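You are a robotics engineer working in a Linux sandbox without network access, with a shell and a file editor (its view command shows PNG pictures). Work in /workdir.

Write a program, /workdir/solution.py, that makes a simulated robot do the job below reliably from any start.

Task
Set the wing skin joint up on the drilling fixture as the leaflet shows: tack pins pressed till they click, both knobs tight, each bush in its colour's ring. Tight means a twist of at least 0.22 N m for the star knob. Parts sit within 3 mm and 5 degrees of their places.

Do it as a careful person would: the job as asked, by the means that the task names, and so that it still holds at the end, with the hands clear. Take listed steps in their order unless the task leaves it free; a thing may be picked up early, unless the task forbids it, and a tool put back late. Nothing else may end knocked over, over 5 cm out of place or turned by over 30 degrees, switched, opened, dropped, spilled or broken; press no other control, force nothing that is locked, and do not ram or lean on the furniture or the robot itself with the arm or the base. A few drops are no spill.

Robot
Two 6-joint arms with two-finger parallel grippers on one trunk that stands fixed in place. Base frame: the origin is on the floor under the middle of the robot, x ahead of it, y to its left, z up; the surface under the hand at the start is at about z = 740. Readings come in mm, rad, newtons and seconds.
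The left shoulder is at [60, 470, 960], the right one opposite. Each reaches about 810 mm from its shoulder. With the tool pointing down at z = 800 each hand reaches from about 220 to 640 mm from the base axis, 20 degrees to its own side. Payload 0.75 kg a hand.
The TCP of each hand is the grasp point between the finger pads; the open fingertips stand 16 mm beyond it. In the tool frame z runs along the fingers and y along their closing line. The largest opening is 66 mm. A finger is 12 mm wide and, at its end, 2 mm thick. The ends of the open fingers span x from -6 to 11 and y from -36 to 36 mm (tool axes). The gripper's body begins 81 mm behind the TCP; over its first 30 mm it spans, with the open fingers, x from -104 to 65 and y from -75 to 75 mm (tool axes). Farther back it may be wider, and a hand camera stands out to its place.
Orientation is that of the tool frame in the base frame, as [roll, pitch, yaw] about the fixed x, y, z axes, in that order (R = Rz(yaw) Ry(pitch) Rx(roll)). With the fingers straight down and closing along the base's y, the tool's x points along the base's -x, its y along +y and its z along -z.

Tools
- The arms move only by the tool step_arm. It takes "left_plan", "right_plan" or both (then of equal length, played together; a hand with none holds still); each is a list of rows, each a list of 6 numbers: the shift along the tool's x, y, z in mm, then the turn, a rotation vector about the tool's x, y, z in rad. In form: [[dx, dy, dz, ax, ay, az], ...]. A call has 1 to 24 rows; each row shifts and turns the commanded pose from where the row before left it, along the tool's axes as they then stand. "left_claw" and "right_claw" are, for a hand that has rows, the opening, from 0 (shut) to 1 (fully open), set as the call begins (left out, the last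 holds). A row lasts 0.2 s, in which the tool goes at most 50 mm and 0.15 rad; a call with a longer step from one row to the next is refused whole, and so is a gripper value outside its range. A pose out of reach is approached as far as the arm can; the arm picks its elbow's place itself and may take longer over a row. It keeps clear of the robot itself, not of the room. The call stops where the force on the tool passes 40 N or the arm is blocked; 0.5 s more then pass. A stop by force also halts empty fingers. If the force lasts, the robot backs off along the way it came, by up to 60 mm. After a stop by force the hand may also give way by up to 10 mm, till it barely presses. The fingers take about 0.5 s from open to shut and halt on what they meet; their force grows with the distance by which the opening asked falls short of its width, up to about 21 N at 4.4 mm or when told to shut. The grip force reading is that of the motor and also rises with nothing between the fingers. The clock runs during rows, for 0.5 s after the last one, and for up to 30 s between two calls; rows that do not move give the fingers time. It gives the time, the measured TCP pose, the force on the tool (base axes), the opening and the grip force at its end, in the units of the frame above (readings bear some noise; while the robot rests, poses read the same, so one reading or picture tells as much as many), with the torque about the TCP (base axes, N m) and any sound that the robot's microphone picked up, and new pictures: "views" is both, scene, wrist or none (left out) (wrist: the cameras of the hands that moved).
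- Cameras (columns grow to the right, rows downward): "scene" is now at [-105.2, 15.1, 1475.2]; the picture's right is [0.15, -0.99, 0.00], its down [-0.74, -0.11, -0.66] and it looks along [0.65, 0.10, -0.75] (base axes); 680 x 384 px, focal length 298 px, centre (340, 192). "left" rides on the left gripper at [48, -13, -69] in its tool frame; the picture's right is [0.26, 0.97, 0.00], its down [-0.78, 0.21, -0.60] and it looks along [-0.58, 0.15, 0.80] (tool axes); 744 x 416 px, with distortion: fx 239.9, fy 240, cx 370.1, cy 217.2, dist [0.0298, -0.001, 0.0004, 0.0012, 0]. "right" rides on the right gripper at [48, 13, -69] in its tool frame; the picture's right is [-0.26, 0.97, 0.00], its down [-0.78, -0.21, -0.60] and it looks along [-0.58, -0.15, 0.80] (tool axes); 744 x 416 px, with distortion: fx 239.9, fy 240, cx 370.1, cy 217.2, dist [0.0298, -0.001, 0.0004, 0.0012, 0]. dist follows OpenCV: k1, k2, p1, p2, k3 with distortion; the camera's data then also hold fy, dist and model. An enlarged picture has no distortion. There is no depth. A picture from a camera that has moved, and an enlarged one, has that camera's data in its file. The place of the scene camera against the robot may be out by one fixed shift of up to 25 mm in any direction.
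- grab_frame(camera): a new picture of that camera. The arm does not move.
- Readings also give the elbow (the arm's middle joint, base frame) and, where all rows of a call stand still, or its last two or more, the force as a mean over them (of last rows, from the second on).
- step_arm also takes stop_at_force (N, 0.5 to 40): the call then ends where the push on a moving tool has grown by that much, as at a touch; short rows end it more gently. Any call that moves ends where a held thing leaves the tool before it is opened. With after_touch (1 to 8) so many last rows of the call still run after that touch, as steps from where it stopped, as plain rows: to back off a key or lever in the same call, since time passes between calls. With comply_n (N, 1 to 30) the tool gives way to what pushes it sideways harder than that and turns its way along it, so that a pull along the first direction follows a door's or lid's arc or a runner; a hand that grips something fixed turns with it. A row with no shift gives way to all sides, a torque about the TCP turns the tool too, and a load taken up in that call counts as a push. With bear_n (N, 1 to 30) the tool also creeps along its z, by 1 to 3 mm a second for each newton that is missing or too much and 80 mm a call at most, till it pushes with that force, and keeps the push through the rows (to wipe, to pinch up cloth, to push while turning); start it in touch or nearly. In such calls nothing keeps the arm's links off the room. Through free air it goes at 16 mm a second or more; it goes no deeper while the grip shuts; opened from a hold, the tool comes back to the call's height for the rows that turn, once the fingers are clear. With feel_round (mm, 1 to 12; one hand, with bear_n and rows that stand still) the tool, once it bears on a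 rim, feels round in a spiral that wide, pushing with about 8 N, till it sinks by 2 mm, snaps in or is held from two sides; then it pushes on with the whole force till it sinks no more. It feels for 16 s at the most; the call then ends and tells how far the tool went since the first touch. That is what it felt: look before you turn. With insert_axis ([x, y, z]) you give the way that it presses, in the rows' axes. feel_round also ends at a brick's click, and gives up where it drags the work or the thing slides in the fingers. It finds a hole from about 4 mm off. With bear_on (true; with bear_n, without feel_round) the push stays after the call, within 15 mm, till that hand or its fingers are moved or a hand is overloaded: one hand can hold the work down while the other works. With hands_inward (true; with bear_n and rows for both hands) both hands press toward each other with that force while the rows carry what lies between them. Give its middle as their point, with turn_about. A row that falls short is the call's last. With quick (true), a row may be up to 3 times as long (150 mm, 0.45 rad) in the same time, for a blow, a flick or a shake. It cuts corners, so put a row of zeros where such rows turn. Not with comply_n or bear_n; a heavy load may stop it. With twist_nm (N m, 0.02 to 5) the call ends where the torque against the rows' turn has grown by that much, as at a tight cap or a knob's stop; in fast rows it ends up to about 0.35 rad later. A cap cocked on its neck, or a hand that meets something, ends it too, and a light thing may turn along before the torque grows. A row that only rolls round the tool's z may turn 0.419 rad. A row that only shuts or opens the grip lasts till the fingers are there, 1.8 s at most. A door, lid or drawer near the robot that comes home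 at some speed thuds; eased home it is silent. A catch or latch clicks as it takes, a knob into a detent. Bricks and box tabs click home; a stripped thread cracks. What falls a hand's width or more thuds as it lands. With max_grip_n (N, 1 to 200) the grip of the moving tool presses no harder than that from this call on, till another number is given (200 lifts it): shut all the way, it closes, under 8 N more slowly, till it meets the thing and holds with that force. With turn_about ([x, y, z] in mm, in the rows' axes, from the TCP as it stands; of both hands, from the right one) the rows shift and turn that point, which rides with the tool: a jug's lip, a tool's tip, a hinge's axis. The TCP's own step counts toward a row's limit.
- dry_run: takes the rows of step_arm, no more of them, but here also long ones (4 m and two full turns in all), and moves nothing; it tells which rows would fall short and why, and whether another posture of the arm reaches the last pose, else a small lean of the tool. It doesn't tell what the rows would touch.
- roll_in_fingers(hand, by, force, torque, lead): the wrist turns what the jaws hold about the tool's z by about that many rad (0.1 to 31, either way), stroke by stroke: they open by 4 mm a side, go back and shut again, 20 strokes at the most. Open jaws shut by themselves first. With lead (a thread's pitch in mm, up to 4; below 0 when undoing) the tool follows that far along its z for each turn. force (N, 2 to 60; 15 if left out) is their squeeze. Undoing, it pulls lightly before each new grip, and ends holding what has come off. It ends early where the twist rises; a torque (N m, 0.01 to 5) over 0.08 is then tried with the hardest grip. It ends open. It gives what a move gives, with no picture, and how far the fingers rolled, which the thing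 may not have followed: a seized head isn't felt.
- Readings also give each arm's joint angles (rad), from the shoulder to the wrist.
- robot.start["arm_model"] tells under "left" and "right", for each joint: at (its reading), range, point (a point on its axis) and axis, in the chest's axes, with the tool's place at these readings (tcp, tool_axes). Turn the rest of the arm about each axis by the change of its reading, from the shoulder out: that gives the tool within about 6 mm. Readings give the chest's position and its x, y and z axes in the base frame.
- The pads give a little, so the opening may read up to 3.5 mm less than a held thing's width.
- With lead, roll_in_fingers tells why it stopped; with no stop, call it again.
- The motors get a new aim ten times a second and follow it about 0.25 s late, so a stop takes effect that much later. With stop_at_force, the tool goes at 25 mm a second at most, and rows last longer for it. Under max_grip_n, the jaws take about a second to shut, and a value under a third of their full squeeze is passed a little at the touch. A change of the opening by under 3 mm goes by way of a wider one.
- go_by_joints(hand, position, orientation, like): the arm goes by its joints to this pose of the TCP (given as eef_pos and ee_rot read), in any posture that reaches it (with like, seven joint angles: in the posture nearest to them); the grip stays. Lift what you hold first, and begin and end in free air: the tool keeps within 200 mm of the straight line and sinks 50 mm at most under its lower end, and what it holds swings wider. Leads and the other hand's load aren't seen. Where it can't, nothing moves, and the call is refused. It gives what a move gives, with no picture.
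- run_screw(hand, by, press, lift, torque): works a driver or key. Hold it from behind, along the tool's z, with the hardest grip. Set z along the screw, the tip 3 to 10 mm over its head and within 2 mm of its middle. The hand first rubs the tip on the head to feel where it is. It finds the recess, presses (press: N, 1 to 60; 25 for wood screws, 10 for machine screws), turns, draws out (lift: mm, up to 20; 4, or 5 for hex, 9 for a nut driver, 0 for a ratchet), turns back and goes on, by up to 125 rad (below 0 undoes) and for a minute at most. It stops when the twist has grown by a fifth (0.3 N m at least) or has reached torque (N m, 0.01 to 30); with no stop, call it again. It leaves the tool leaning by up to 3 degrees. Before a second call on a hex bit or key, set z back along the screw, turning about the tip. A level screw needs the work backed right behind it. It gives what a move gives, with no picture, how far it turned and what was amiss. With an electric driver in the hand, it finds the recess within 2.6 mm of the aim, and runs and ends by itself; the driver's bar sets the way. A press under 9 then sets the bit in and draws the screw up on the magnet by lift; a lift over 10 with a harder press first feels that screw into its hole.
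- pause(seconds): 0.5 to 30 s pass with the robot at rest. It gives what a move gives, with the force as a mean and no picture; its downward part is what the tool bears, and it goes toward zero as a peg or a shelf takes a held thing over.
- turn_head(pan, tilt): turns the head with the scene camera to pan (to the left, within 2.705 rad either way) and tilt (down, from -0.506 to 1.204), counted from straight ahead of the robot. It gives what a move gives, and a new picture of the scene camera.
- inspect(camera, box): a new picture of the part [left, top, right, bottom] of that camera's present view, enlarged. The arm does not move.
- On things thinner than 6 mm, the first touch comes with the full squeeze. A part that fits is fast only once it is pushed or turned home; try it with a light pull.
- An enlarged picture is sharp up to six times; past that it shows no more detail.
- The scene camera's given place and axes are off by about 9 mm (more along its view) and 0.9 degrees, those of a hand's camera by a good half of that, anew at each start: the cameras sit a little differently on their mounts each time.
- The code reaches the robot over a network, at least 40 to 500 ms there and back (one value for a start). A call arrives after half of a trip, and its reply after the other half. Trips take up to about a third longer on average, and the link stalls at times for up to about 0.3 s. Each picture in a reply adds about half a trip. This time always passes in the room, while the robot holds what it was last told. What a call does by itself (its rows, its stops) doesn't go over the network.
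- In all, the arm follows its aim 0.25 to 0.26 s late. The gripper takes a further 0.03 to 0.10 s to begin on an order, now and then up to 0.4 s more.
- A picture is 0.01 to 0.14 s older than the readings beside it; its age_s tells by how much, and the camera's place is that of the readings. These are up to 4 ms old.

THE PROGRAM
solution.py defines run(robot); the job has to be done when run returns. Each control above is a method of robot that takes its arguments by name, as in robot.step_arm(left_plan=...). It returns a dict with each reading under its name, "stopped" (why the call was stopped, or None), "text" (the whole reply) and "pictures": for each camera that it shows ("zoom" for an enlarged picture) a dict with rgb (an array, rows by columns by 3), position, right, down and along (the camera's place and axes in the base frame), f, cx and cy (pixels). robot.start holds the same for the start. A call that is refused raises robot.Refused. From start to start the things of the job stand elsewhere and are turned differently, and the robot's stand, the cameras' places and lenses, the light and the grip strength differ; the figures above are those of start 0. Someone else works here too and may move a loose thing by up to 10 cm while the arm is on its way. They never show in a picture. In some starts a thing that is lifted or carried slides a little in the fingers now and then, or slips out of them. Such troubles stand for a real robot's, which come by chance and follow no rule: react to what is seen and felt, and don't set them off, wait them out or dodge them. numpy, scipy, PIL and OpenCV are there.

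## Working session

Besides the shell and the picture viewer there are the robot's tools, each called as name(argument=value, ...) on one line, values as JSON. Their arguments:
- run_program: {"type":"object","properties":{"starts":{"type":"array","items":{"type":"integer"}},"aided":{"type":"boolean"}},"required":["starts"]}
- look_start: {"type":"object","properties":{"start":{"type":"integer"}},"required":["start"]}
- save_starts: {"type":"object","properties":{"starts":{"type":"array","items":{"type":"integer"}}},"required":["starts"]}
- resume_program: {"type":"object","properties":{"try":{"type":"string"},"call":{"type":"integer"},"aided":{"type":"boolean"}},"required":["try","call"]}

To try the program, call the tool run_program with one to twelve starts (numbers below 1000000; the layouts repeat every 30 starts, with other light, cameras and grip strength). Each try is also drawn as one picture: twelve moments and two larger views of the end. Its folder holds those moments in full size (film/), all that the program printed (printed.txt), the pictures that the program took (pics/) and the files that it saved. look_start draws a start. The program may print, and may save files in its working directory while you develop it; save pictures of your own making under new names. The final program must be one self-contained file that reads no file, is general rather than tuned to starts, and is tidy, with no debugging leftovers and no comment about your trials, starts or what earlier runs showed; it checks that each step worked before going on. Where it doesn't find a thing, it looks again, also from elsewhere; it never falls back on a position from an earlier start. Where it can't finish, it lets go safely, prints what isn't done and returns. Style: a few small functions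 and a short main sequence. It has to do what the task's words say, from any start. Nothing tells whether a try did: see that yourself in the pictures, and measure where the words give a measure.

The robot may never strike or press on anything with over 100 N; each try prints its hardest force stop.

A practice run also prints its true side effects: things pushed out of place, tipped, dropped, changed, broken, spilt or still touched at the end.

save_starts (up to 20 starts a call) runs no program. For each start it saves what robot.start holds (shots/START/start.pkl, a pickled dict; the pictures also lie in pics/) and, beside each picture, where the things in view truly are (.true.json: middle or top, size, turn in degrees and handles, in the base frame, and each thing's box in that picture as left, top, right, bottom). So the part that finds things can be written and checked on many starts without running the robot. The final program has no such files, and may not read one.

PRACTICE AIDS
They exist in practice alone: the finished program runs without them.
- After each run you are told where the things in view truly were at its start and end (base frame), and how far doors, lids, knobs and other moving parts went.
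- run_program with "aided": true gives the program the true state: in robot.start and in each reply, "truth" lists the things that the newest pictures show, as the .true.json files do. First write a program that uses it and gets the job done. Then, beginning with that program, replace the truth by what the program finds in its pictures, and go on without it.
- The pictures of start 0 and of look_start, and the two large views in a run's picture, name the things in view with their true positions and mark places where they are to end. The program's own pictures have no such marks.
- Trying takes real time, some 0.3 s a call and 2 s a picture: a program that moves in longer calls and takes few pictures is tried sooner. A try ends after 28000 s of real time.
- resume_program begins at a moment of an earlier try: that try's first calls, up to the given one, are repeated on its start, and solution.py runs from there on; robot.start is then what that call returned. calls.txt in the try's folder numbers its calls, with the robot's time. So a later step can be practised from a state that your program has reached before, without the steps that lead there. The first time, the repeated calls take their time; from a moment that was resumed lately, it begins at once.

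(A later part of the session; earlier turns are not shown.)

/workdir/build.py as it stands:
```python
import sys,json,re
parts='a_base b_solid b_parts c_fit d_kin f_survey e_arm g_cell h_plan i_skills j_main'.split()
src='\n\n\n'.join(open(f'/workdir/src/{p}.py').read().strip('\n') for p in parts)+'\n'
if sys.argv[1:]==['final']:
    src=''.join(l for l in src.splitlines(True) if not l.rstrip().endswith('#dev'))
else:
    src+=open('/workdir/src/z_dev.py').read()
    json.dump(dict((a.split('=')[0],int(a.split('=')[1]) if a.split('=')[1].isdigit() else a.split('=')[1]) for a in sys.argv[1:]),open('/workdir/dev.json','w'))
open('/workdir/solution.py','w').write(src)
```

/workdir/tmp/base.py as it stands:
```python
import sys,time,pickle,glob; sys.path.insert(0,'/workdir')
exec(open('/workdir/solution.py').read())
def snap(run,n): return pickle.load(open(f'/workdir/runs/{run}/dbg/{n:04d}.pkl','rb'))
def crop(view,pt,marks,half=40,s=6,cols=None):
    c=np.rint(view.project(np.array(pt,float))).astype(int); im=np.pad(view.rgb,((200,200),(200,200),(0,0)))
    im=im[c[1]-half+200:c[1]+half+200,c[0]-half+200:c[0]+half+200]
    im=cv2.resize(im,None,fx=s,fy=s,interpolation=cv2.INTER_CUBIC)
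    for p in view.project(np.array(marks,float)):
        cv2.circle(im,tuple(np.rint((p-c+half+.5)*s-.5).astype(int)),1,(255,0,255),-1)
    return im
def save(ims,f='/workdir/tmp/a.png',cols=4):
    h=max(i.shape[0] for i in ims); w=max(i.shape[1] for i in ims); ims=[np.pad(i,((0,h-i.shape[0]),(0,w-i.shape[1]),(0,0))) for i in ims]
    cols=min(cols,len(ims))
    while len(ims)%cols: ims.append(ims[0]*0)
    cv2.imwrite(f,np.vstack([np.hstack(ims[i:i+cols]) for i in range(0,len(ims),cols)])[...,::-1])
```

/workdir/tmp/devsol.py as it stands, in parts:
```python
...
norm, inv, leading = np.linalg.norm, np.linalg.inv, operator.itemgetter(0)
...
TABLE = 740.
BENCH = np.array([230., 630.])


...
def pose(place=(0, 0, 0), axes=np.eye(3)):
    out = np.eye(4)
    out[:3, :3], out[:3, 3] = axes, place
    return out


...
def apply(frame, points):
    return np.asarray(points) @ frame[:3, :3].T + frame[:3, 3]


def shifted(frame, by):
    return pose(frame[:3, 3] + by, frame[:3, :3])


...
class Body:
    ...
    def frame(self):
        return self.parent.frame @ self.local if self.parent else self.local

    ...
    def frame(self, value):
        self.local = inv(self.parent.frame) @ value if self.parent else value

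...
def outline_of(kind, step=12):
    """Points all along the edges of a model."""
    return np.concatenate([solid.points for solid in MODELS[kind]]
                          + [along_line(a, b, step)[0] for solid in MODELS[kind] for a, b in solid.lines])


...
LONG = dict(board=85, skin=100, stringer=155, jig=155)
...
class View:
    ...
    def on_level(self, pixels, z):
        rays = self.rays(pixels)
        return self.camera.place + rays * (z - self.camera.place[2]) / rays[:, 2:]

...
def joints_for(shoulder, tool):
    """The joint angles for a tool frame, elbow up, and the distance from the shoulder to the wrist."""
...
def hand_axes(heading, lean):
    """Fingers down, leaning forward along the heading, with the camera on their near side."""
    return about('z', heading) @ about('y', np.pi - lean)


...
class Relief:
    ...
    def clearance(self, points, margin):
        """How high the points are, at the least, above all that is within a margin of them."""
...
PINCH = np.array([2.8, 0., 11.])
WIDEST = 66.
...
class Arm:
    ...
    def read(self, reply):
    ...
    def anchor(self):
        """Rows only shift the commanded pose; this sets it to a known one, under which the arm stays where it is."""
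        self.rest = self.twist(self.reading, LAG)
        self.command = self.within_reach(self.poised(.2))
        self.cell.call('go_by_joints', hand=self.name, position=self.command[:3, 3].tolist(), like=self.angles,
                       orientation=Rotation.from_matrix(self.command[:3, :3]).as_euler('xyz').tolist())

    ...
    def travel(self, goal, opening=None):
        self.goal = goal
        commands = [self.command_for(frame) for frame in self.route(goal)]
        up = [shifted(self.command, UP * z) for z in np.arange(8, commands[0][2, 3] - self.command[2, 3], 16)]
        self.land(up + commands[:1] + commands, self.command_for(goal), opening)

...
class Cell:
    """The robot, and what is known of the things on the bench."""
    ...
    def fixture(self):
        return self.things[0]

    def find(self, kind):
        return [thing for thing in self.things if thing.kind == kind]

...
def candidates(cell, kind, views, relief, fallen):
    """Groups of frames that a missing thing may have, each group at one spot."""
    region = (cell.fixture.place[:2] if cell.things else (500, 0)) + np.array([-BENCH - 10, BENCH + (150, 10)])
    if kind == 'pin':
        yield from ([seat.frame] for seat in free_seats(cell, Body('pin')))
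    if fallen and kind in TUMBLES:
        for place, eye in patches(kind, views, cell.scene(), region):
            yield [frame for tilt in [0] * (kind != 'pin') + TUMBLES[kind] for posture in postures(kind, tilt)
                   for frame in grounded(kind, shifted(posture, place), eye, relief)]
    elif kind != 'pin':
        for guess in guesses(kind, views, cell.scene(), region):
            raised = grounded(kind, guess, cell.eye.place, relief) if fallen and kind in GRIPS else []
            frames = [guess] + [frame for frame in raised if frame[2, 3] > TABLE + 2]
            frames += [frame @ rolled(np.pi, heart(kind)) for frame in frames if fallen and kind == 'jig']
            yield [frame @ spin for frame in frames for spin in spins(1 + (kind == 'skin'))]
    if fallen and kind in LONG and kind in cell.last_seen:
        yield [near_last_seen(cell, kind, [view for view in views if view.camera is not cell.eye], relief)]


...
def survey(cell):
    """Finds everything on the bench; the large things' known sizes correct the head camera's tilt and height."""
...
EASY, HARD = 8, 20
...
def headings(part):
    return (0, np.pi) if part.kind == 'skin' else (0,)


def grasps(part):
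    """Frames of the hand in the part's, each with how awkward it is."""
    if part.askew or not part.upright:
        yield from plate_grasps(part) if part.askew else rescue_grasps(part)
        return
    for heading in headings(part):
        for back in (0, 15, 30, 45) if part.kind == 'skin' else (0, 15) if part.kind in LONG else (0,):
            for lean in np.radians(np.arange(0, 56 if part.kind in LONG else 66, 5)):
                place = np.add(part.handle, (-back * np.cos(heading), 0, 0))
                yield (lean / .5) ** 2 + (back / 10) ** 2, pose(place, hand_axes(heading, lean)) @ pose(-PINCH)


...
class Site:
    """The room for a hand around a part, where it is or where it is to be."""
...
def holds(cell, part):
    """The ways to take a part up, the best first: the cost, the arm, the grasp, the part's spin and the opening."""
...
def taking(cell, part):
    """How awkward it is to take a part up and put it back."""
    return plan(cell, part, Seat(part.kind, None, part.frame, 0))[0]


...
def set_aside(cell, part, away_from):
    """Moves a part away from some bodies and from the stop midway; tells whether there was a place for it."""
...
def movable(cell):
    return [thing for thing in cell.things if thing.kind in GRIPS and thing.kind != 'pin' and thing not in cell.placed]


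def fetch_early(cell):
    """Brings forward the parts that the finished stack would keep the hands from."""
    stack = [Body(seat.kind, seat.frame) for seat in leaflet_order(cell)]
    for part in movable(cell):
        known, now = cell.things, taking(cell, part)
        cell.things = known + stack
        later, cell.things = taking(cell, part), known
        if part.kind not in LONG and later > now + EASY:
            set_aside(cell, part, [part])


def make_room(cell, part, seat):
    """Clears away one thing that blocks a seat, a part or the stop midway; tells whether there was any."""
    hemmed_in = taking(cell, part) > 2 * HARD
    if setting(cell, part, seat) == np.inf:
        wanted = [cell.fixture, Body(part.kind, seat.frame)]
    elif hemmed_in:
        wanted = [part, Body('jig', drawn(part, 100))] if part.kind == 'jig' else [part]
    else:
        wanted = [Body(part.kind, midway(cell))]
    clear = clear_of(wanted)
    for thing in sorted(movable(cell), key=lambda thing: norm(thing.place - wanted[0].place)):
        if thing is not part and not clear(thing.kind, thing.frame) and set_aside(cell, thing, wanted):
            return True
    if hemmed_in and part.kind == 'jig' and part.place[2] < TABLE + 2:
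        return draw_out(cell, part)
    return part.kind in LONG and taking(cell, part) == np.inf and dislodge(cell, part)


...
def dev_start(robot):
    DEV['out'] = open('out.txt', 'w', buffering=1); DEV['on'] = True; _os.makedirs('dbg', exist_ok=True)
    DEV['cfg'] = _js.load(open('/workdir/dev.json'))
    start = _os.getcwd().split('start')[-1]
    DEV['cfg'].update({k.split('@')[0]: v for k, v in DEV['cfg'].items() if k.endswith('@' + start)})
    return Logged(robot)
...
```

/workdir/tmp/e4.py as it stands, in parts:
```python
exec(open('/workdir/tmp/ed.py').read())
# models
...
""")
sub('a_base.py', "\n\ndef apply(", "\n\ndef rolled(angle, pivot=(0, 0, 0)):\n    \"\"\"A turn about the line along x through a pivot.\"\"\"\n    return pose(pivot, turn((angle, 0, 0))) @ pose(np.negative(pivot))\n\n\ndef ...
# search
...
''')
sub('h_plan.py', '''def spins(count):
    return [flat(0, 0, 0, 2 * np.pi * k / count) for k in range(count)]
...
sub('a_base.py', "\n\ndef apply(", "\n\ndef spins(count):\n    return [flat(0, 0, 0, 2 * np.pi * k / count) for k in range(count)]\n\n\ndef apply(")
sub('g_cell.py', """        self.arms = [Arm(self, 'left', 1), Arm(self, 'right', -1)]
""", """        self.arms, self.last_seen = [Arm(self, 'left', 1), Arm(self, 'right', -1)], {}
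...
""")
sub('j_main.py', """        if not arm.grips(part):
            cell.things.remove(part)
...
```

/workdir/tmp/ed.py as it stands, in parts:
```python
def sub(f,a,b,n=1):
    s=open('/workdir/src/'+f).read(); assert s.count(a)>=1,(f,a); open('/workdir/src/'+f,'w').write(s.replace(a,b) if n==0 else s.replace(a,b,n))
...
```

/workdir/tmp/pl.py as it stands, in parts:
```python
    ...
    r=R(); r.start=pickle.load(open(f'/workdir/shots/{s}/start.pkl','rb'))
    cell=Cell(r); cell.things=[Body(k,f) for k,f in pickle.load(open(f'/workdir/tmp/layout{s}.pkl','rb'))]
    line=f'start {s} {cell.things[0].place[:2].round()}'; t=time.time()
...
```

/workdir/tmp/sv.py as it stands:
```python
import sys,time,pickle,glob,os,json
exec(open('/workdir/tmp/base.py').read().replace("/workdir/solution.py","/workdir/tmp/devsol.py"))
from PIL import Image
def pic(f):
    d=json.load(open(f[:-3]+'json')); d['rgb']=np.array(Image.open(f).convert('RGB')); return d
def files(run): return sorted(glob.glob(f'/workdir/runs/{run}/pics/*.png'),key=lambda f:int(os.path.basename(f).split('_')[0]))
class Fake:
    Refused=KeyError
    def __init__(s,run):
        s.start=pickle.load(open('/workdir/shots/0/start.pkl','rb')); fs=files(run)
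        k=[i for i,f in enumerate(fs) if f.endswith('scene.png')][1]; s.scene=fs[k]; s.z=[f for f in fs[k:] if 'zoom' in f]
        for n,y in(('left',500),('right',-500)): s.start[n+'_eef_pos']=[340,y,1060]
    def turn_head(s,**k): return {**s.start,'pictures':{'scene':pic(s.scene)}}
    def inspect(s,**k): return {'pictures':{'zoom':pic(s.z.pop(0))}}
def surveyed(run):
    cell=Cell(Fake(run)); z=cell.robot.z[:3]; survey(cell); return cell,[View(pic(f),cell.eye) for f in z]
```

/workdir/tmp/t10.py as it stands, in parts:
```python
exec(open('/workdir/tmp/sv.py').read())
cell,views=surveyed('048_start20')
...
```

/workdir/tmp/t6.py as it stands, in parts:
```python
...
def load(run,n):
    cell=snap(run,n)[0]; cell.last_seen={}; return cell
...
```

View /workdir/tmp/a.png

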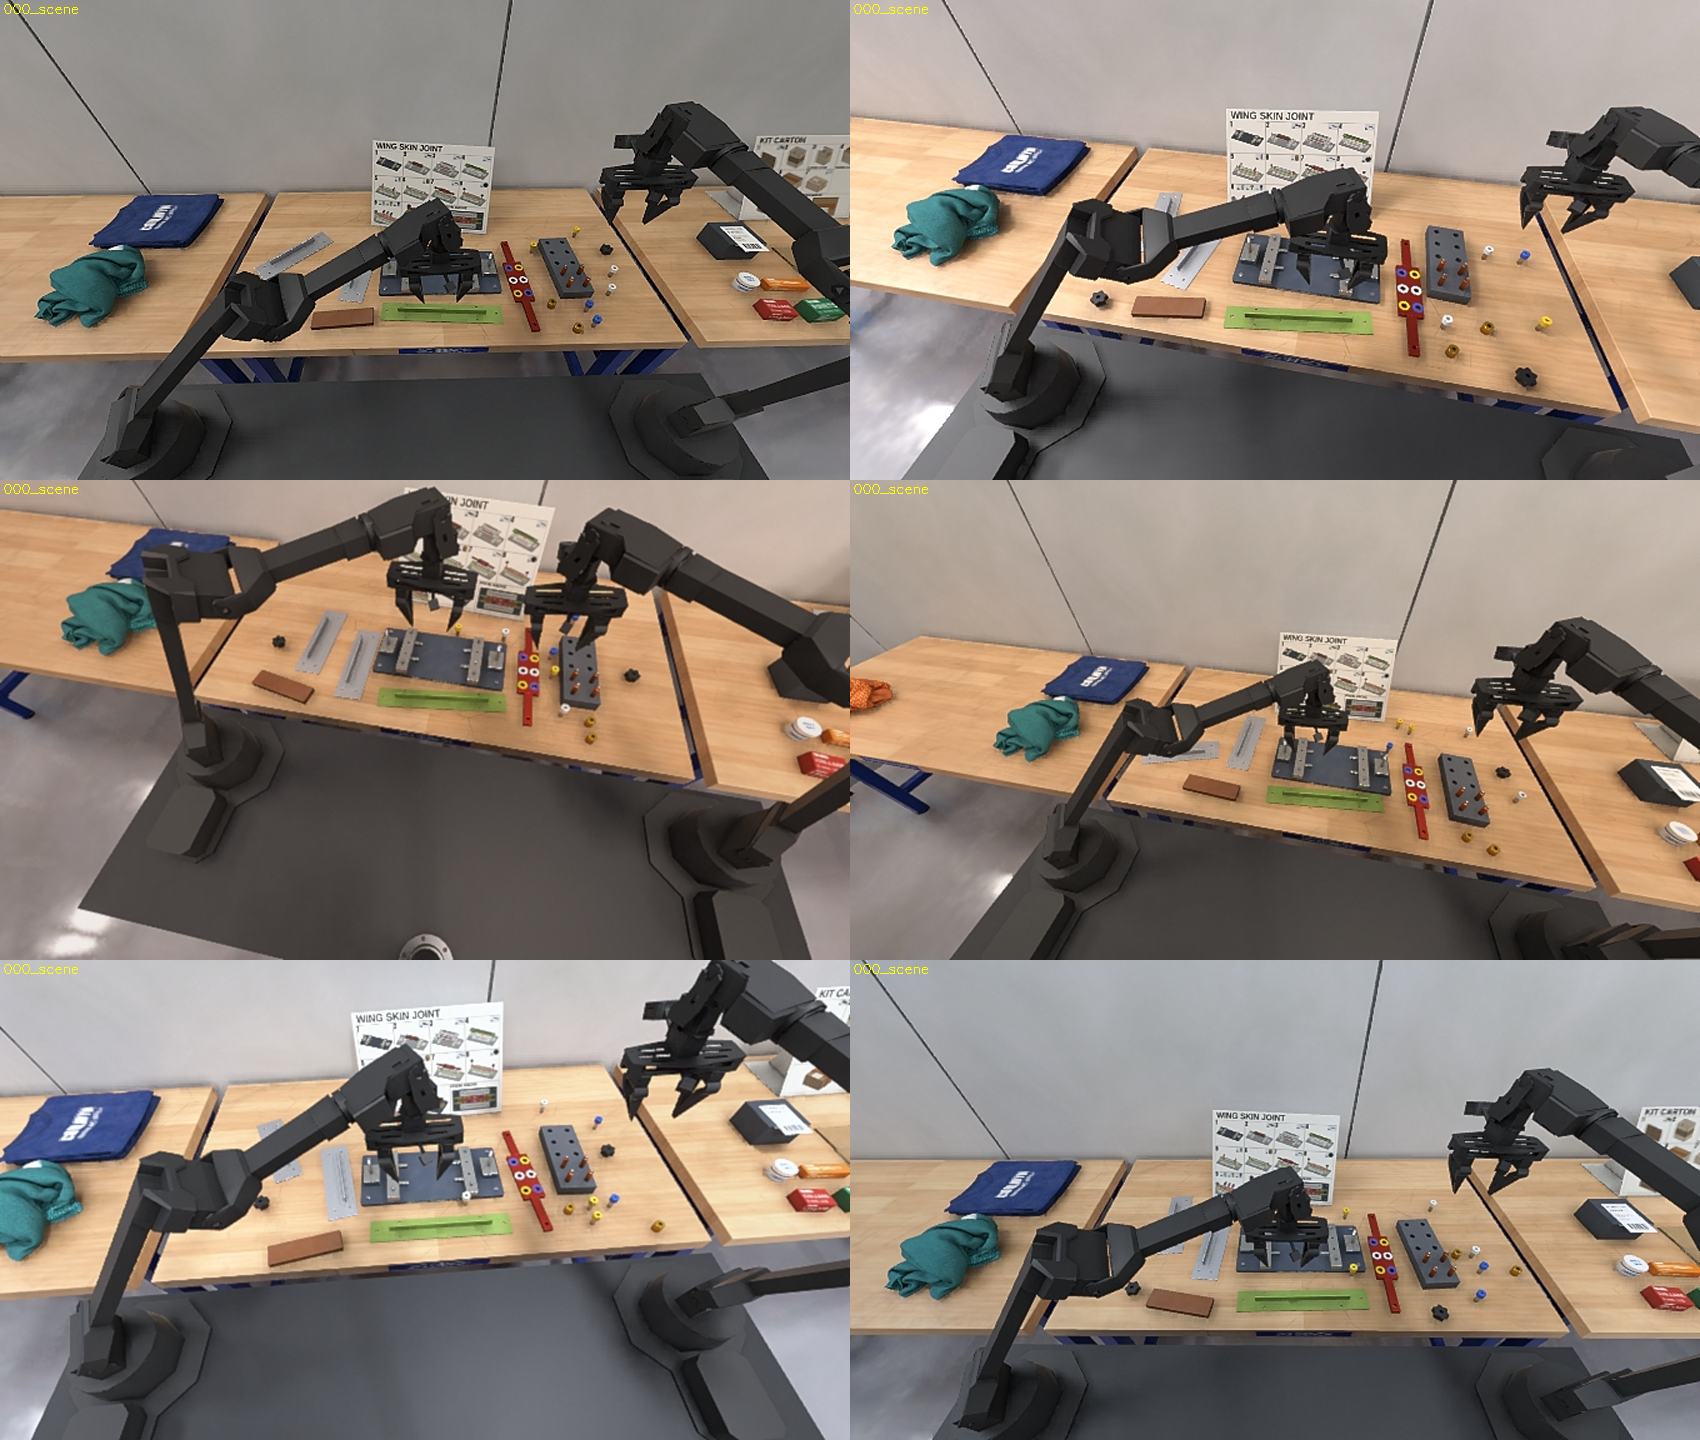

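```bash
cd /workdir && grep -n "BENCH" src/*.py; cat > tmp/e.py <<'EOF'
exec(open('/workdir/tmp/ed.py').read())
sub('a_base.py', """BENCH = np.array([230., 630.])
""", """BENCH = np.array([230., 630.])  # how far from the fixture things can safely be left
""")
sub('g_cell.py', "np.array([-BENCH - 10, BENCH + (150, 10)])", "np.array([-BENCH - 33, BENCH + (150, 33)])")
sub('h_plan.py', """    for heading in headings(part):
        for back in (0, 15, 30, 45) if part.kind == 'skin' else (0, 15) if part.kind in LONG else (0,):
            for lean in np.radians(np.arange(0, 56 if part.kind in LONG else 66, 5)):
                place = np.add(part.handle, (-back * np.cos(heading), 0, 0))
                yield (lean / .5) ** 2 + (back / 10) ** 2, pose(place, hand_axes(heading, lean)) @ pose(-PINCH)
""", """    backs = (0, 15, 30, 45) if part.kind == 'skin' else (0, 15) if part.kind in LONG else (0,)
    ways = [(back, 0, lean) for back in backs for lean in range(0, 56 if part.kind in LONG else 66, 5)]
    if part.kind == 'spacer':
        ways += [(0, rise, lean) for rise in (6, 10) for lean in range(36, 58, 3)]
    for heading, (back, rise, lean) in itertools.product(headings(part), ways):
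        place, lean = np.add(part.handle, (-back * np.cos(heading), 0, rise)), np.radians(lean)
        yield (lean / .5) ** 2 + (back / 10) ** 2 + rise, pose(place, hand_axes(heading, lean)) @ pose(-PINCH)
""")
EOF
python tmp/e.py; python build.py && cp solution.py tmp/devsol.py && cat >> solution.py <<'EOF'

def run(robot):
    robot = dev_start(robot); cell = Cell(robot)
    for arm in cell.arms:
        arm.anchor(); arm.travel(arm.home, WIDEST)
    survey(cell)
    s = int(_os.getcwd().split('start')[-1]) % 30
    _pk.dump([(t.kind, t.frame) for t in cell.things], open(f'/workdir/tmp/layout{s}.pkl', 'wb'))
    print(len(cell.things))
EOF
cat > tmp/t9.py <<'EOF'
exec(open('/workdir/tmp/sv.py').read())
note=lambda t:0
for s in (20,21,22,23):
    cell,views=surveyed(f'048_start{s}'); print(s,len(cell.things),cell.fixture.place,[b.place.round() for b in cell.find('knob')])
    pickle.dump([(t.kind, t.frame) for t in cell.things], open(f'/workdir/tmp/layout{s}.pkl', 'wb'))
    if s==22: print(views[0].on_level(np.array([(123,338.),(325,0),(600,339)]),TABLE)-cell.fixture.place)
EOF
OMP_NUM_THREADS=1 python tmp/t9.py; sed -i "s#/workdir/solution.py#/workdir/tmp/devsol.py#" tmp/pl.py; (OMP_NUM_THREADS=1 python tmp/pl.py 20 & OMP_NUM_THREADS=1 python tmp/pl.py 22; wait)
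```

```text
src/a_base.py:21:BENCH = np.array([230., 630.])
src/g_cell.py:75:    region = (cell.fixture.place[:2] if cell.things else (500, 0)) + np.array([-BENCH - 10, BENCH + (150, 10)])
src/h_plan.py:180:             and (np.abs(apply(spot, outline_of(part.kind))[:, :2] - (x, y)) < BENCH).all()]
20 22 [504.693 141.897 740.   ] [array([291., 635., 740.]), array([ 308., -400.,  740.])]
21 22 [541.428  38.473 740.   ] [array([ 553., -499.,  740.]), array([453., 436., 740.])]
22 22 [527.637  57.03  740.   ] [array([273., 452., 740.]), array([ 492., -393.,  740.])]
[[-255.736  642.015    0.   ]
 [ 380.415  656.363    0.   ]
 [-254.123  102.629    0.   ]]
23 22 [480.545  -8.47  740.   ] [array([ 323., -341.,  740.]), array([302., 525., 740.])]
start 20 [505. 142.] board:1l0b0 skin:2l20b0 skin:1l15b0 stringer:0l0b0 spacer*[340,,-8]:0r0 pin*[340,,-8]:0r0 pin:0l5 pin*[340,,-8]:0r0 pin:0l5 pin:7r40 pin:3r30 spacer:1r25 spacer:inf jig*[340,,52]:1r15b0 jig:0l5b0 knob:4r25 knob:0l0 yellow:5l45 yellow*[340,,-8]:4r40 yellow:0l5 blue:5l35 blue*[340,,-8]:0r0 blue:1l15 white*[340,,-8]:0r0 white:0l5 white*[340,,-8]:3r30 white:0l5 24
start 22 [528.  57.] yellow*[,363,-213]:7r35 board:5l30b0 skin:17l40b15 skin:8l0b0 stringer:3l30b0 spacer*[363,,-3]:0r5 pin*[363,,-3]:0r5 pin:0l10 pin*[363,,-3]:0r5 pin:0l5 pin:3r25 pin:1r20 spacer:1r15 spacer*[363,,-3]:0r5 spacer:0l5 yellow*[,363,-243]:0r0 DRAW jig*[,453,-165]:0r0b98 jig*[363,,-3]:4r0b15 jig:3l30b0 knob:1r15 knob:2l0 yellow:3r30 yellow*[363,,-3]:0r5 yellow:1l15 blue*[363,,-3]:0r5 blue:0l10 blue:3r35 white:10r45 white*[393,,87]:10r50 white:1l25 40
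```

run_program(starts=[54,55,56,57,58,59], aided=true)

```text
start 54: the program ran to its end; ended at 21 s after 9 calls; force stops 0; side effects: none; picture: runs/050_start54/film.png
truly, at the start (base frame, mm): backing board middle [386.0, 216.0, 748.0], turned -86.0 degrees; skin panel middle [572.0, 189.0, 752.0], turned -9.0 degrees; skin panel middle [643.0, 418.0, 752.0], turned -46.0 degrees; primed splice stringer middle [402.0, -60.0, 752.0], turned -93.0 degrees; drill jig bar middle [508.0, -302.0, 746.0], turned 3.0 degrees; blue slip bush middle [350.0, -473.0, 761.0], turned -106.0 degrees; blue slip bush middle [400.0, -472.0, 761.0], turned -60.0 degrees; yellow slip bush middle [709.0, -549.0, 761.0], turned -47.0 degrees; yellow slip bush middle [635.0, -378.0, 761.0], turned -7.0 degrees; white slip bush middle [455.0, -559.0, 761.0], turned -155.0 degrees; white slip bush middle [526.0, -598.0, 761.0], turned 89.0 degrees; brass spacer middle [418.0, -378.0, 752.0], turned 119.0 degrees; brass spacer middle [340.0, -424.0, 752.0], turned 167.0 degrees; copper tack pin middle [465.0, -435.0, 784.0], turned -88.0 degrees; copper tack pin middle [467.0, -485.0, 784.0], turned -88.0 degrees; copper tack pin middle [511.0, -434.0, 784.0], turned -88.0 degrees
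truly, at the end (base frame, mm): backing board middle [386.0, 216.0, 748.0], turned -86.0 degrees; skin panel middle [572.0, 189.0, 752.0], turned -9.0 degrees; skin panel middle [643.0, 418.0, 752.0], turned -46.0 degrees; primed splice stringer middle [402.0, -60.0, 752.0], turned -93.0 degrees; drill jig bar middle [508.0, -302.0, 746.0], turned 3.0 degrees; blue slip bush middle [350.0, -473.0, 761.0], turned -106.0 degrees; blue slip bush middle [400.0, -472.0, 761.0], turned -60.0 degrees; yellow slip bush middle [709.0, -549.0, 761.0], turned -47.0 degrees; yellow slip bush middle [635.0, -378.0, 761.0], turned -7.0 degrees; white slip bush middle [455.0, -559.0, 761.0], turned -155.0 degrees; white slip bush middle [526.0, -598.0, 761.0], turned 89.0 degrees; brass spacer middle [418.0, -378.0, 752.0], turned 119.0 degrees; brass spacer middle [340.0, -424.0, 752.0], turned 167.0 degrees; copper tack pin middle [465.0, -435.0, 784.0], turned -88.0 degrees; copper tack pin middle [467.0, -485.0, 784.0], turned -88.0 degrees; copper tack pin middle [511.0, -434.0, 784.0], turned -88.0 degrees
22

start 55: the program ran to its end; ended at 24 s after 10 calls; force stops 0; side effects: none; picture: runs/050_start55/film.png
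truly, at the start (base frame, mm): backing board middle [314.0, 352.0, 748.0], turned -82.0 degrees; skin panel middle [501.0, 342.0, 752.0], turned -13.0 degrees; skin panel middle [600.0, 489.0, 752.0], turned -171.0 degrees; primed splice stringer middle [338.0, 44.0, 752.0], turned -83.0 degrees; drill jig bar middle [466.0, -216.0, 746.0], turned 0.0 degrees; blue slip bush middle [601.0, -24.0, 761.0], turned -34.0 degrees; blue slip bush middle [613.0, -511.0, 761.0], turned -155.0 degrees; yellow slip bush middle [595.0, -146.0, 761.0], turned 122.0 degrees; yellow slip bush middle [413.0, -500.0, 761.0], turned -77.0 degrees; white slip bush middle [613.0, -421.0, 761.0], turned -92.0 degrees; white slip bush middle [378.0, -286.0, 761.0], turned -9.0 degrees; brass spacer middle [388.0, -381.0, 752.0], turned 83.0 degrees; brass spacer middle [316.0, -295.0, 752.0], turned 7.0 degrees; copper tack pin middle [479.0, -283.0, 784.0], turned -94.0 degrees; copper tack pin middle [475.0, -332.0, 784.0], turned -94.0 degrees; copper tack pin middle [525.0, -286.0, 784.0], turned -94.0 degrees
truly, at the end (base frame, mm): backing board middle [314.0, 352.0, 748.0], turned -82.0 degrees; skin panel middle [501.0, 342.0, 752.0], turned -13.0 degrees; skin panel middle [600.0, 489.0, 752.0], turned -171.0 degrees; primed splice stringer middle [338.0, 44.0, 752.0], turned -83.0 degrees; drill jig bar middle [466.0, -216.0, 746.0], turned 0.0 degrees; blue slip bush middle [601.0, -24.0, 761.0], turned -34.0 degrees; blue slip bush middle [613.0, -511.0, 761.0], turned -155.0 degrees; yellow slip bush middle [595.0, -146.0, 761.0], turned 122.0 degrees; yellow slip bush middle [413.0, -500.0, 761.0], turned -77.0 degrees; white slip bush middle [613.0, -421.0,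 761.0], turned -92.0 degrees; white slip bush middle [378.0, -286.0, 761.0], turned -9.0 degrees; brass spacer middle [388.0, -381.0, 752.0], turned 83.0 degrees; brass spacer middle [316.0, -295.0, 752.0], turned 7.0 degrees; copper tack pin middle [479.0, -283.0, 784.0], turned -94.0 degrees; copper tack pin middle [475.0, -332.0, 784.0], turned -94.0 degrees; copper tack pin middle [525.0, -286.0, 784.0], turned -94.0 degrees
22

start 56: the program ran to its end; ended at 21 s after 10 calls; force stops 0; side effects: none; picture: runs/050_start56/film.png
truly, at the start (base frame, mm): backing board middle [317.0, 499.0, 748.0], turned -101.0 degrees; skin panel middle [442.0, 320.0, 752.0], turned 1.0 degrees; skin panel middle [505.0, 454.0, 752.0], turned -2.0 degrees; primed splice stringer middle [358.0, 65.0, 752.0], turned 97.0 degrees; drill jig bar middle [492.0, -161.0, 746.0], turned 1.0 degrees; blue slip bush middle [709.0, -288.0, 761.0], turned -118.0 degrees; blue slip bush middle [558.0, -221.0, 761.0], turned 52.0 degrees; yellow slip bush middle [489.0, -224.0, 761.0], turned -125.0 degrees; yellow slip bush middle [601.0, 56.0, 761.0], turned -114.0 degrees; white slip bush middle [605.0, -83.0, 761.0], turned -134.0 degrees; white slip bush middle [368.0, -248.0, 761.0], turned -121.0 degrees; brass spacer middle [307.0, -319.0, 752.0], turned -63.0 degrees; brass spacer middle [355.0, -319.0, 752.0], turned 55.0 degrees; copper tack pin middle [423.0, -270.0, 784.0], turned -90.0 degrees; copper tack pin middle [423.0, -320.0, 784.0], turned -90.0 degrees; copper tack pin middle [469.0, -270.0, 784.0], turned -90.0 degrees
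truly, at the end (base frame, mm): backing board middle [317.0, 499.0, 748.0], turned -101.0 degrees; skin panel middle [442.0, 320.0, 752.0], turned 1.0 degrees; skin panel middle [505.0, 454.0, 752.0], turned -2.0 degrees; primed splice stringer middle [358.0, 65.0, 752.0], turned 97.0 degrees; drill jig bar middle [492.0, -161.0, 746.0], turned 1.0 degrees; blue slip bush middle [709.0, -288.0, 761.0], turned -118.0 degrees; blue slip bush middle [558.0, -221.0, 761.0], turned 52.0 degrees; yellow slip bush middle [489.0, -224.0, 761.0], turned -125.0 degrees; yellow slip bush middle [601.0, 56.0, 761.0], turned -114.0 degrees; white slip bush middle [605.0, -83.0, 761.0], turned -134.0 degrees; white slip bush middle [368.0, -248.0, 761.0], turned -121.0 degrees; brass spacer middle [307.0, -319.0, 752.0], turned -63.0 degrees; brass spacer middle [355.0, -319.0, 752.0], turned 55.0 degrees; copper tack pin middle [423.0, -270.0, 784.0], turned -90.0 degrees; copper tack pin middle [423.0, -320.0, 784.0], turned -90.0 degrees; copper tack pin middle [469.0, -270.0, 784.0], turned -90.0 degrees
22

start 57: the program ran to its end; ended at 19 s after 9 calls; force stops 0; side effects: none; picture: runs/050_start57/film.png
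truly, at the start (base frame, mm): backing board middle [341.0, 294.0, 748.0], turned -94.0 degrees; skin panel middle [553.0, 235.0, 752.0], turned -2.0 degrees; skin panel middle [459.0, 442.0, 752.0], turned 107.0 degrees; primed splice stringer middle [370.0, -46.0, 752.0], turned -85.0 degrees; drill jig bar middle [467.0, -320.0, 746.0], turned -1.0 degrees; blue slip bush middle [679.0, -57.0, 761.0], turned -45.0 degrees; blue slip bush middle [591.0, -249.0, 761.0], turned 159.0 degrees; yellow slip bush middle [695.0, -336.0, 761.0], turned -29.0 degrees; yellow slip bush middle [717.0, -297.0, 761.0], turned 92.0 degrees; white slip bush middle [464.0, -606.0, 761.0], turned -79.0 degrees; white slip bush middle [718.0, -535.0, 761.0], turned 40.0 degrees; brass spacer middle [318.0, -428.0, 752.0], turned -75.0 degrees; brass spacer middle [294.0, -485.0, 752.0], turned -61.0 degrees; copper tack pin middle [387.0, -421.0, 784.0], turned -94.0 degrees; copper tack pin middle [383.0, -471.0, 784.0], turned -94.0 degrees; copper tack pin middle [433.0, -425.0, 784.0], turned -94.0 degrees
truly, at the end (base frame, mm): backing board middle [341.0, 294.0, 748.0], turned -94.0 degrees; skin panel middle [553.0, 235.0, 752.0], turned -2.0 degrees; skin panel middle [459.0, 442.0, 752.0], turned 107.0 degrees; primed splice stringer middle [370.0, -46.0, 752.0], turned -85.0 degrees; drill jig bar middle [467.0, -320.0, 746.0], turned -1.0 degrees; blue slip bush middle [679.0, -57.0, 761.0], turned -45.0 degrees; blue slip bush middle [591.0, -249.0, 761.0], turned 159.0 degrees; yellow slip bush middle [695.0, -336.0, 761.0], turned -29.0 degrees; yellow slip bush middle [717.0, -297.0, 761.0], turned 92.0 degrees; white slip bush middle [464.0, -606.0, 761.0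], turned -79.0 degrees; white slip bush middle [718.0, -535.0, 761.0], turned 40.0 degrees; brass spacer middle [318.0, -428.0, 752.0], turned -75.0 degrees; brass spacer middle [294.0, -485.0, 752.0], turned -61.0 degrees; copper tack pin middle [387.0, -421.0, 784.0], turned -94.0 degrees; copper tack pin middle [383.0, -471.0, 784.0], turned -94.0 degrees; copper tack pin middle [433.0, -425.0, 784.0], turned -94.0 degrees
22

start 58: the program ran to its end; ended at 20 s after 9 calls; force stops 0; side effects: none; picture: runs/050_start58/film.png
truly, at the start (base frame, mm): backing board middle [303.0, 249.0, 748.0], turned -79.0 degrees; skin panel middle [509.0, 189.0, 752.0], turned -170.0 degrees; skin panel middle [640.0, 369.0, 752.0], turned -157.0 degrees; primed splice stringer middle [337.0, -72.0, 752.0], turned -90.0 degrees; drill jig bar middle [476.0, -312.0, 746.0], turned 6.0 degrees; blue slip bush middle [643.0, -564.0, 761.0], turned 127.0 degrees; blue slip bush middle [365.0, -502.0, 761.0], turned -11.0 degrees; yellow slip bush middle [319.0, -441.0, 761.0], turned -97.0 degrees; yellow slip bush middle [361.0, -448.0, 761.0], turned 77.0 degrees; white slip bush middle [401.0, -141.0, 761.0], turned -103.0 degrees; white slip bush middle [730.0, -427.0, 761.0], turned -144.0 degrees; brass spacer middle [358.0, -394.0, 752.0], turned 75.0 degrees; brass spacer middle [291.0, -589.0, 752.0], turned -109.0 degrees; copper tack pin middle [431.0, -405.0, 784.0], turned -92.0 degrees; copper tack pin middle [429.0, -455.0, 784.0], turned -92.0 degrees; copper tack pin middle [477.0, -407.0, 784.0], turned -92.0 degrees
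truly, at the end (base frame, mm): backing board middle [303.0, 249.0, 748.0], turned -79.0 degrees; skin panel middle [509.0, 189.0, 752.0], turned -170.0 degrees; skin panel middle [640.0, 369.0, 752.0], turned -157.0 degrees; primed splice stringer middle [337.0, -72.0, 752.0], turned -90.0 degrees; drill jig bar middle [476.0, -312.0, 746.0], turned 6.0 degrees; blue slip bush middle [643.0, -564.0, 761.0], turned 127.0 degrees; blue slip bush middle [365.0, -502.0, 761.0], turned -11.0 degrees; yellow slip bush middle [319.0, -441.0, 761.0], turned -97.0 degrees; yellow slip bush middle [361.0, -448.0, 761.0], turned 77.0 degrees; white slip bush middle [401.0, -141.0, 761.0], turned -103.0 degrees; white slip bush middle [730.0, -427.0, 761.0], turned -144.0 degrees; brass spacer middle [358.0, -394.0, 752.0], turned 75.0 degrees; brass spacer middle [291.0, -589.0, 752.0], turned -109.0 degrees; copper tack pin middle [431.0, -405.0, 784.0], turned -92.0 degrees; copper tack pin middle [429.0, -455.0, 784.0], turned -92.0 degrees; copper tack pin middle [477.0, -407.0, 784.0], turned -92.0 degrees
22

start 59: the program ran to its end; ended at 24 s after 10 calls; force stops 0; side effects: none; picture: runs/050_start59/film.png
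truly, at the start (base frame, mm): backing board middle [318.0, 260.0, 748.0], turned 80.0 degrees; skin panel middle [516.0, 202.0, 752.0], turned -5.0 degrees; skin panel middle [605.0, 339.0, 752.0], turned 4.0 degrees; primed splice stringer middle [330.0, -60.0, 752.0], turned -89.0 degrees; drill jig bar middle [467.0, -301.0, 746.0], turned -2.0 degrees; blue slip bush middle [331.0, -515.0, 761.0], turned 19.0 degrees; blue slip bush middle [416.0, -563.0, 761.0], turned 41.0 degrees; yellow slip bush middle [408.0, -203.0, 761.0], turned -108.0 degrees; yellow slip bush middle [626.0, -217.0, 761.0], turned -115.0 degrees; white slip bush middle [470.0, -564.0, 761.0], turned -9.0 degrees; white slip bush middle [662.0, -511.0, 761.0], turned 70.0 degrees; brass spacer middle [415.0, -661.0, 752.0], turned -14.0 degrees; brass spacer middle [472.0, -519.0, 752.0], turned 9.0 degrees; copper tack pin middle [386.0, -408.0, 784.0], turned -87.0 degrees; copper tack pin middle [389.0, -458.0, 784.0], turned -87.0 degrees; copper tack pin middle [432.0, -406.0, 784.0], turned -87.0 degrees
truly, at the end (base frame, mm): backing board middle [318.0, 260.0, 748.0], turned 80.0 degrees; skin panel middle [516.0, 202.0, 752.0], turned -5.0 degrees; skin panel middle [605.0, 339.0, 752.0], turned 4.0 degrees; primed splice stringer middle [330.0, -60.0, 752.0], turned -89.0 degrees; drill jig bar middle [467.0, -301.0, 746.0], turned -2.0 degrees; blue slip bush middle [331.0, -515.0, 761.0], turned 19.0 degrees; blue slip bush middle [416.0, -563.0, 761.0], turned 41.0 degrees; yellow slip bush middle [408.0, -203.0, 761.0], turned -108.0 degrees; yellow slip bush middle [626.0, -217.0, 761.0], turned -115.0 degrees; white slip bush middle [470.0, -564.0, 761.0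], turned -9.0 degrees; white slip bush middle [662.0, -511.0, 761.0], turned 70.0 degrees; brass spacer middle [415.0, -661.0, 752.0], turned -14.0 degrees; brass spacer middle [472.0, -519.0, 752.0], turned 9.0 degrees; copper tack pin middle [386.0, -408.0, 784.0], turned -87.0 degrees; copper tack pin middle [389.0, -458.0, 784.0], turned -87.0 degrees; copper tack pin middle [432.0, -406.0, 784.0], turned -87.0 degrees
22
```

```bash
cd /workdir && python build.py final && (OMP_NUM_THREADS=1 python tmp/pl.py 24 25 26 27 28 29 > tmp/pl.out 2>&1 &) ; cat > tmp/t10.py <<'EOF'
exec(open('/workdir/tmp/sv.py').read())
cell=pickle.load(open('/workdir/tmp/c20.pkl','rb'))
sp=max(cell.find('spacer'),key=lambda b:b.place[0]); print(sp.place, taking(cell,sp))
arm=cell.arms[1]; site=Site(cell,sp,sp.frame)
print(cell.find('block')[0].frame)
for rise in (0,6,10):
  for lean in range(36,52,2):
    row=[]
    for h in (0,7.5,15,22.5,30,37.5,45):
        hand=sp.frame@pose((0,0,13+rise),hand_axes(np.radians(h),np.radians(lean)))@pose(-PINCH)
        q,st=joints_for(arm.shoulder,hand); palm=apply(hand,outline_of('palm',10))
        row.append(f'{q[1]:.2f}/{st:.0f}/{site.high.clearance(palm,3):3.0f}')
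    print(rise,lean,'  '.join(row))
EOF
OMP_NUM_THREADS=1 python tmp/t10.py; python - <<'EOF'
import pickle
s=pickle.load(open('/workdir/shots/20/start.pkl','rb'))
print(s['arm_model']['right'])
EOF
```

```text
[ 722.863 -175.277  740.   ] 53.46541074496791
[[   1.       0.006    0.     518.134]
 [  -0.006    1.       0.    -243.15 ]
 [   0.       0.       1.     740.   ]
 [   0.       0.       0.       1.   ]]
0 36 1.43/617/  3  1.43/611/  3  1.43/607/  3  1.38/605/  3  1.41/606/  3  1.43/609/  3  1.43/614/  3
0 38 1.44/612/  0  1.40/605/  0  1.32/601/  0  1.29/599/  0  1.30/600/  0  1.35/603/  0  1.44/609/  0
0 40 1.45/608/ -3  1.31/600/ -3  1.27/596/ -3  1.25/594/ -3  1.26/595/ -3  1.29/598/ -3  1.38/604/ -3
0 42 1.36/603/ -6  1.27/595/ -6  1.23/591/ -6  1.22/589/ -6  1.23/589/ -6  1.25/593/ -6  1.32/600/ -6
0 44 1.31/599/-10  1.24/591/-10  1.21/586/-10  1.20/584/-10  1.20/584/-10  1.23/588/-10  1.28/595/-10
0 46 1.28/595/-13  1.22/586/-13  1.19/581/-13  1.18/579/-13  1.18/580/-13  1.21/584/-13  1.26/591/-13
0 48 1.26/591/-16  1.21/582/-16  1.18/577/-16  1.17/574/-16  1.17/575/-16  1.19/580/-16  1.24/587/-16
0 50 1.25/587/-20  1.20/578/-20  1.17/573/-20  1.15/570/-20  1.16/571/-20  1.18/576/-20  1.22/583/-20
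6 36 1.42/617/  9  1.42/610/  9  1.42/606/  9  1.36/605/  9  1.38/605/  9  1.42/609/  9  1.42/614/  9
6 38 1.43/612/  6  1.38/605/  6  1.30/601/  6  1.28/599/  6  1.29/600/  6  1.34/603/  6  1.43/609/  6
6 40 1.44/607/  3  1.30/600/  3  1.25/595/  3  1.24/593/  3  1.24/594/  3  1.28/598/  3  1.36/604/  3
6 42 1.34/603/ -0  1.26/595/ -0  1.22/590/ -0  1.21/588/ -0  1.21/589/ -0  1.24/593/ -0  1.30/599/ -0
6 44 1.30/598/ -4  1.23/590/ -4  1.20/585/ -4  1.18/583/ -4  1.19/584/ -4  1.21/588/ -4  1.27/595/ -4
6 46 1.27/594/ -7  1.21/586/ -7  1.18/580/ -7  1.17/578/ -7  1.17/579/ -7  1.19/583/ -7  1.24/591/ -7
6 48 1.25/590/-10  1.19/582/-10  1.16/576/-10  1.15/574/-10  1.16/575/-10  1.18/579/-10  1.22/587/-10
6 50 1.23/587/-14  1.18/578/-14  1.15/572/-14  1.14/569/-14  1.15/570/-14  1.17/575/-14  1.21/583/-14
10 36 1.42/617/ 13  1.42/610/ 13  1.42/606/ 13  1.35/604/ 13  1.37/605/ 13  1.42/608/ 13  1.42/614/ 13
10 38 1.42/612/ 10  1.37/605/ 10  1.29/600/ 10  1.27/599/ 10  1.28/599/ 10  1.32/603/ 10  1.42/609/ 10
10 40 1.43/607/  7  1.29/600/  7  1.24/595/  7  1.23/593/  7  1.24/594/  7  1.27/598/  7  1.35/604/  7
10 42 1.33/602/  4  1.25/595/  4  1.21/590/  4  1.20/588/  4  1.20/589/  4  1.23/592/  4  1.29/599/  4
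10 44 1.29/598/  0  1.22/590/  0  1.19/585/  0  1.17/583/  0  1.18/584/  0  1.21/588/  0  1.26/595/  0
10 46 1.26/594/ -3  1.20/585/ -3  1.17/580/ -3  1.16/578/ -3  1.16/579/ -3  1.19/583/ -3  1.23/590/ -3
10 48 1.24/590/ -6  1.18/581/ -6  1.15/576/ -6  1.14/573/ -6  1.15/574/ -6  1.17/579/ -6  1.21/586/ -6
10 50 1.22/586/-10  1.17/577/-10  1.14/571/-10  1.13/569/-10  1.14/570/-10  1.16/575/-10  1.20/582/-10
{'at': [0.70878, 0.13439, 0.0, 1.52245, 0.00105, 1.50604, 0.70337], 'range': [[-3.05433, 3.05433], [-1.81514, 1.22173], [0.0, 0.0], [0.03491, 3.10669], [-3.05433, 3.05433], [-1.8326, 2.19911], [-3.05433, 3.05433]], 'point': [[60.0, -470.0, -48.1], [60.0, -470.0, 0.0], [60.0, -470.0, 0.0], [135.3, -405.4, 289.3], [286.6, -275.7, 272.1], [362.2, -210.9, 263.5], [360.5, -212.3, 158.8]], 'axis': [[0.0, 0.0, 1.0], [-0.6509, 0.7592, 0.0], [0.0, 0.0, 0.0], [-0.6509, 0.7592, 0.0], [0.7564, 0.6484, -0.086], [-0.6508, 0.7593, 0.001], [-0.0168, -0.0131, -0.9998]], 'slides': [False, False, False, False, False, False, False], 'tcp': [359.0, -213.5, 63.8], 'tool_axes': [[-0.9999, -0.0044, 0.016], [-0.0046, 0.9999, -0.013], [-0.016, -0.0131, -0.9998]]}
```

```bash
cd /workdir && cat > tmp/e.py <<'EOF'
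exec(open('/workdir/tmp/ed.py').read())
sub('g_cell.py', "np.array([-BENCH - 33, BENCH + (150, 33)])", "SEARCHED")
sub('a_base.py', """can safely be left
""", """can safely be left
SEARCHED = np.array([(-263., -650.), (380., 650.)])  # where around the fixture things are looked for
""")
sub('h_plan.py', """    if part.kind == 'spacer':
        ways += [(0, rise, lean) for rise in (6, 10) for lean in range(36, 58, 3)]
""", """    if part.kind == 'spacer':  # taken by its top, it leaves more room under a leaning hand
        ways += [(0, rise, lean) for rise in (5, 9.5) for lean in range(34, 52, 2)]
""")
sub('j_main.py', """def fetch_early(cell):
""", """def taking_among(cell, part, things):
    \"\"\"How awkward it would be to take a part up if just these things were on the bench.\"\"\"
    known, cell.things = cell.things, things
    cost, cell.things = taking(cell, part), known
    return cost


def hindrances(cell, part):
    \"\"\"The movable things that keep the hands from a part.\"\"\"
    near = [thing for thing in movable(cell) if thing is not part and norm(thing.place - part.place) < 190]
    others = [thing for thing in cell.things if thing not in near]
    least = taking_among(cell, part, others)
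    return [thing for thing in near if taking_among(cell, part, others + [thing]) > least + HARD]


def fetch_early(cell):
""")
sub('j_main.py', """        known, now = cell.things, taking(cell, part)
        cell.things = known + stack
        later, cell.things = taking(cell, part), known
        if part.kind not in LONG and later > now + EASY:
""", """        if part.kind not in LONG and taking_among(cell, part, cell.things + stack) > taking(cell, part) + EASY:
""")
sub('j_main.py', """    if hemmed_in and part.kind == 'jig' and part.place[2] < TABLE + 2:
""", """    if hemmed_in and part.kind not in LONG:
        return any(set_aside(cell, thing, [part, thing]) for thing in hindrances(cell, part))
    if hemmed_in and part.kind == 'jig' and part.place[2] < TABLE + 2:
""")
EOF
python tmp/e.py; cat tmp/pl.out; python build.py && cp solution.py tmp/devsol.py && python build.py final; cat > tmp/t10.py <<'EOF'
exec(open('/workdir/tmp/sv.py').read())
cell=pickle.load(open('/workdir/tmp/c20.pkl','rb'))
sp=max(cell.find('spacer'),key=lambda b:b.place[0]); arm=cell.arms[1]
base=[t.frame for t in cell.things]; f0=cell.fixture.place.copy()
for run in sorted(glob.glob('/workdir/runs/04[0127]_*')+glob.glob('/workdir/runs/039_*')):
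    fs=sorted(glob.glob(run+'/state*.pkl'))
    if not fs: continue
    c=pickle.load(open(fs[len(fs)//2],'rb')); arm.errors=c.arms[1].errors*np.r_[np.ones(15),np.zeros(6)]
    p=c.fixture.place; true=np.array([round(p[0]/50)*50,round((p[1]+10)/50)*50-10,740]); off=p-true+(500,140,740)-f0
    for t,f in zip(cell.things,base): t.frame=shifted(f,off)
    w=holds(cell,sp)
    print(run[-11:],(p-true)[:2].round(),(arm.errors[12:14]*14).round(),len(w),w and (round(w[0][0],1),round(np.degrees(np.arccos(-w[0][2][2,2]))),apply(w[0][2],PINCH)[2].round(1)))
EOF
OMP_NUM_THREADS=1 python tmp/t10.py
```

```text
039_start14 [-6. -2.] [-1. -3.] 4 (np.float64(25.9), 42, np.float64(22.5))
039_start15 [-7.  4.] [-5.  5.] 3 (np.float64(26.6), 42, np.float64(22.5))
/039_start8 [2. 7.] [9. 6.] 4 (np.float64(23.7), 42, np.float64(22.5))
/039_start9 [-7. -6.] [-15. -11.] 0 []
040_start12 [  2. -11.] [-16.  -9.] 0 []
040_start17 [5. 1.] [2. 0.] 1 (np.float64(32.2), 42, np.float64(22.5))
040_start18 [-3.  3.] [-2. -0.] 2 (np.float64(28.1), 42, np.float64(22.5))
040_start19 [ 2. 23.] [20. 14.] 9 (np.float64(20.4), 42, np.float64(22.5))
041_start12 [  2. -11.] [-17.  -7.] 0 []
041_start33 [ 11. -11.] [ 2. -9.] 0 []
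041_start34 [ 2. -0.] [ 8. -0.] 4 (np.float64(23.8), 42, np.float64(22.5))
041_start40 [7. 0.] [ 5. -5.] 1 (np.float64(31.9), 42, np.float64(22.5))
042_start35 [-8.  7.] [-9.  6.] 2 (np.float64(29.1), 42, np.float64(22.5))
042_start36 [-7. -1.] [-15.   5.] 1 (np.float64(32.2), 42, np.float64(22.5))
042_start37 [ 14. -12.] [ 20. -11.] 4 (np.float64(24.3), 42, np.float64(22.5))
042_start41 [-1. 11.] [7. 9.] 4 (np.float64(24.0), 42, np.float64(22.5))
047_start68 [ 5. -3.] [14. -9.] 5 (np.float64(23.0), 42, np.float64(22.5))
047_start69 [1. 5.] [-11.   3.] 0 []
047_start74 [9. 1.] [19. -3.] 5 (np.float64(23.7), 42, np.float64(22.5))
047_start75 [-19.   4.] [-10.  -2.] 4 (np.float64(23.8), 42, np.float64(22.5))
```

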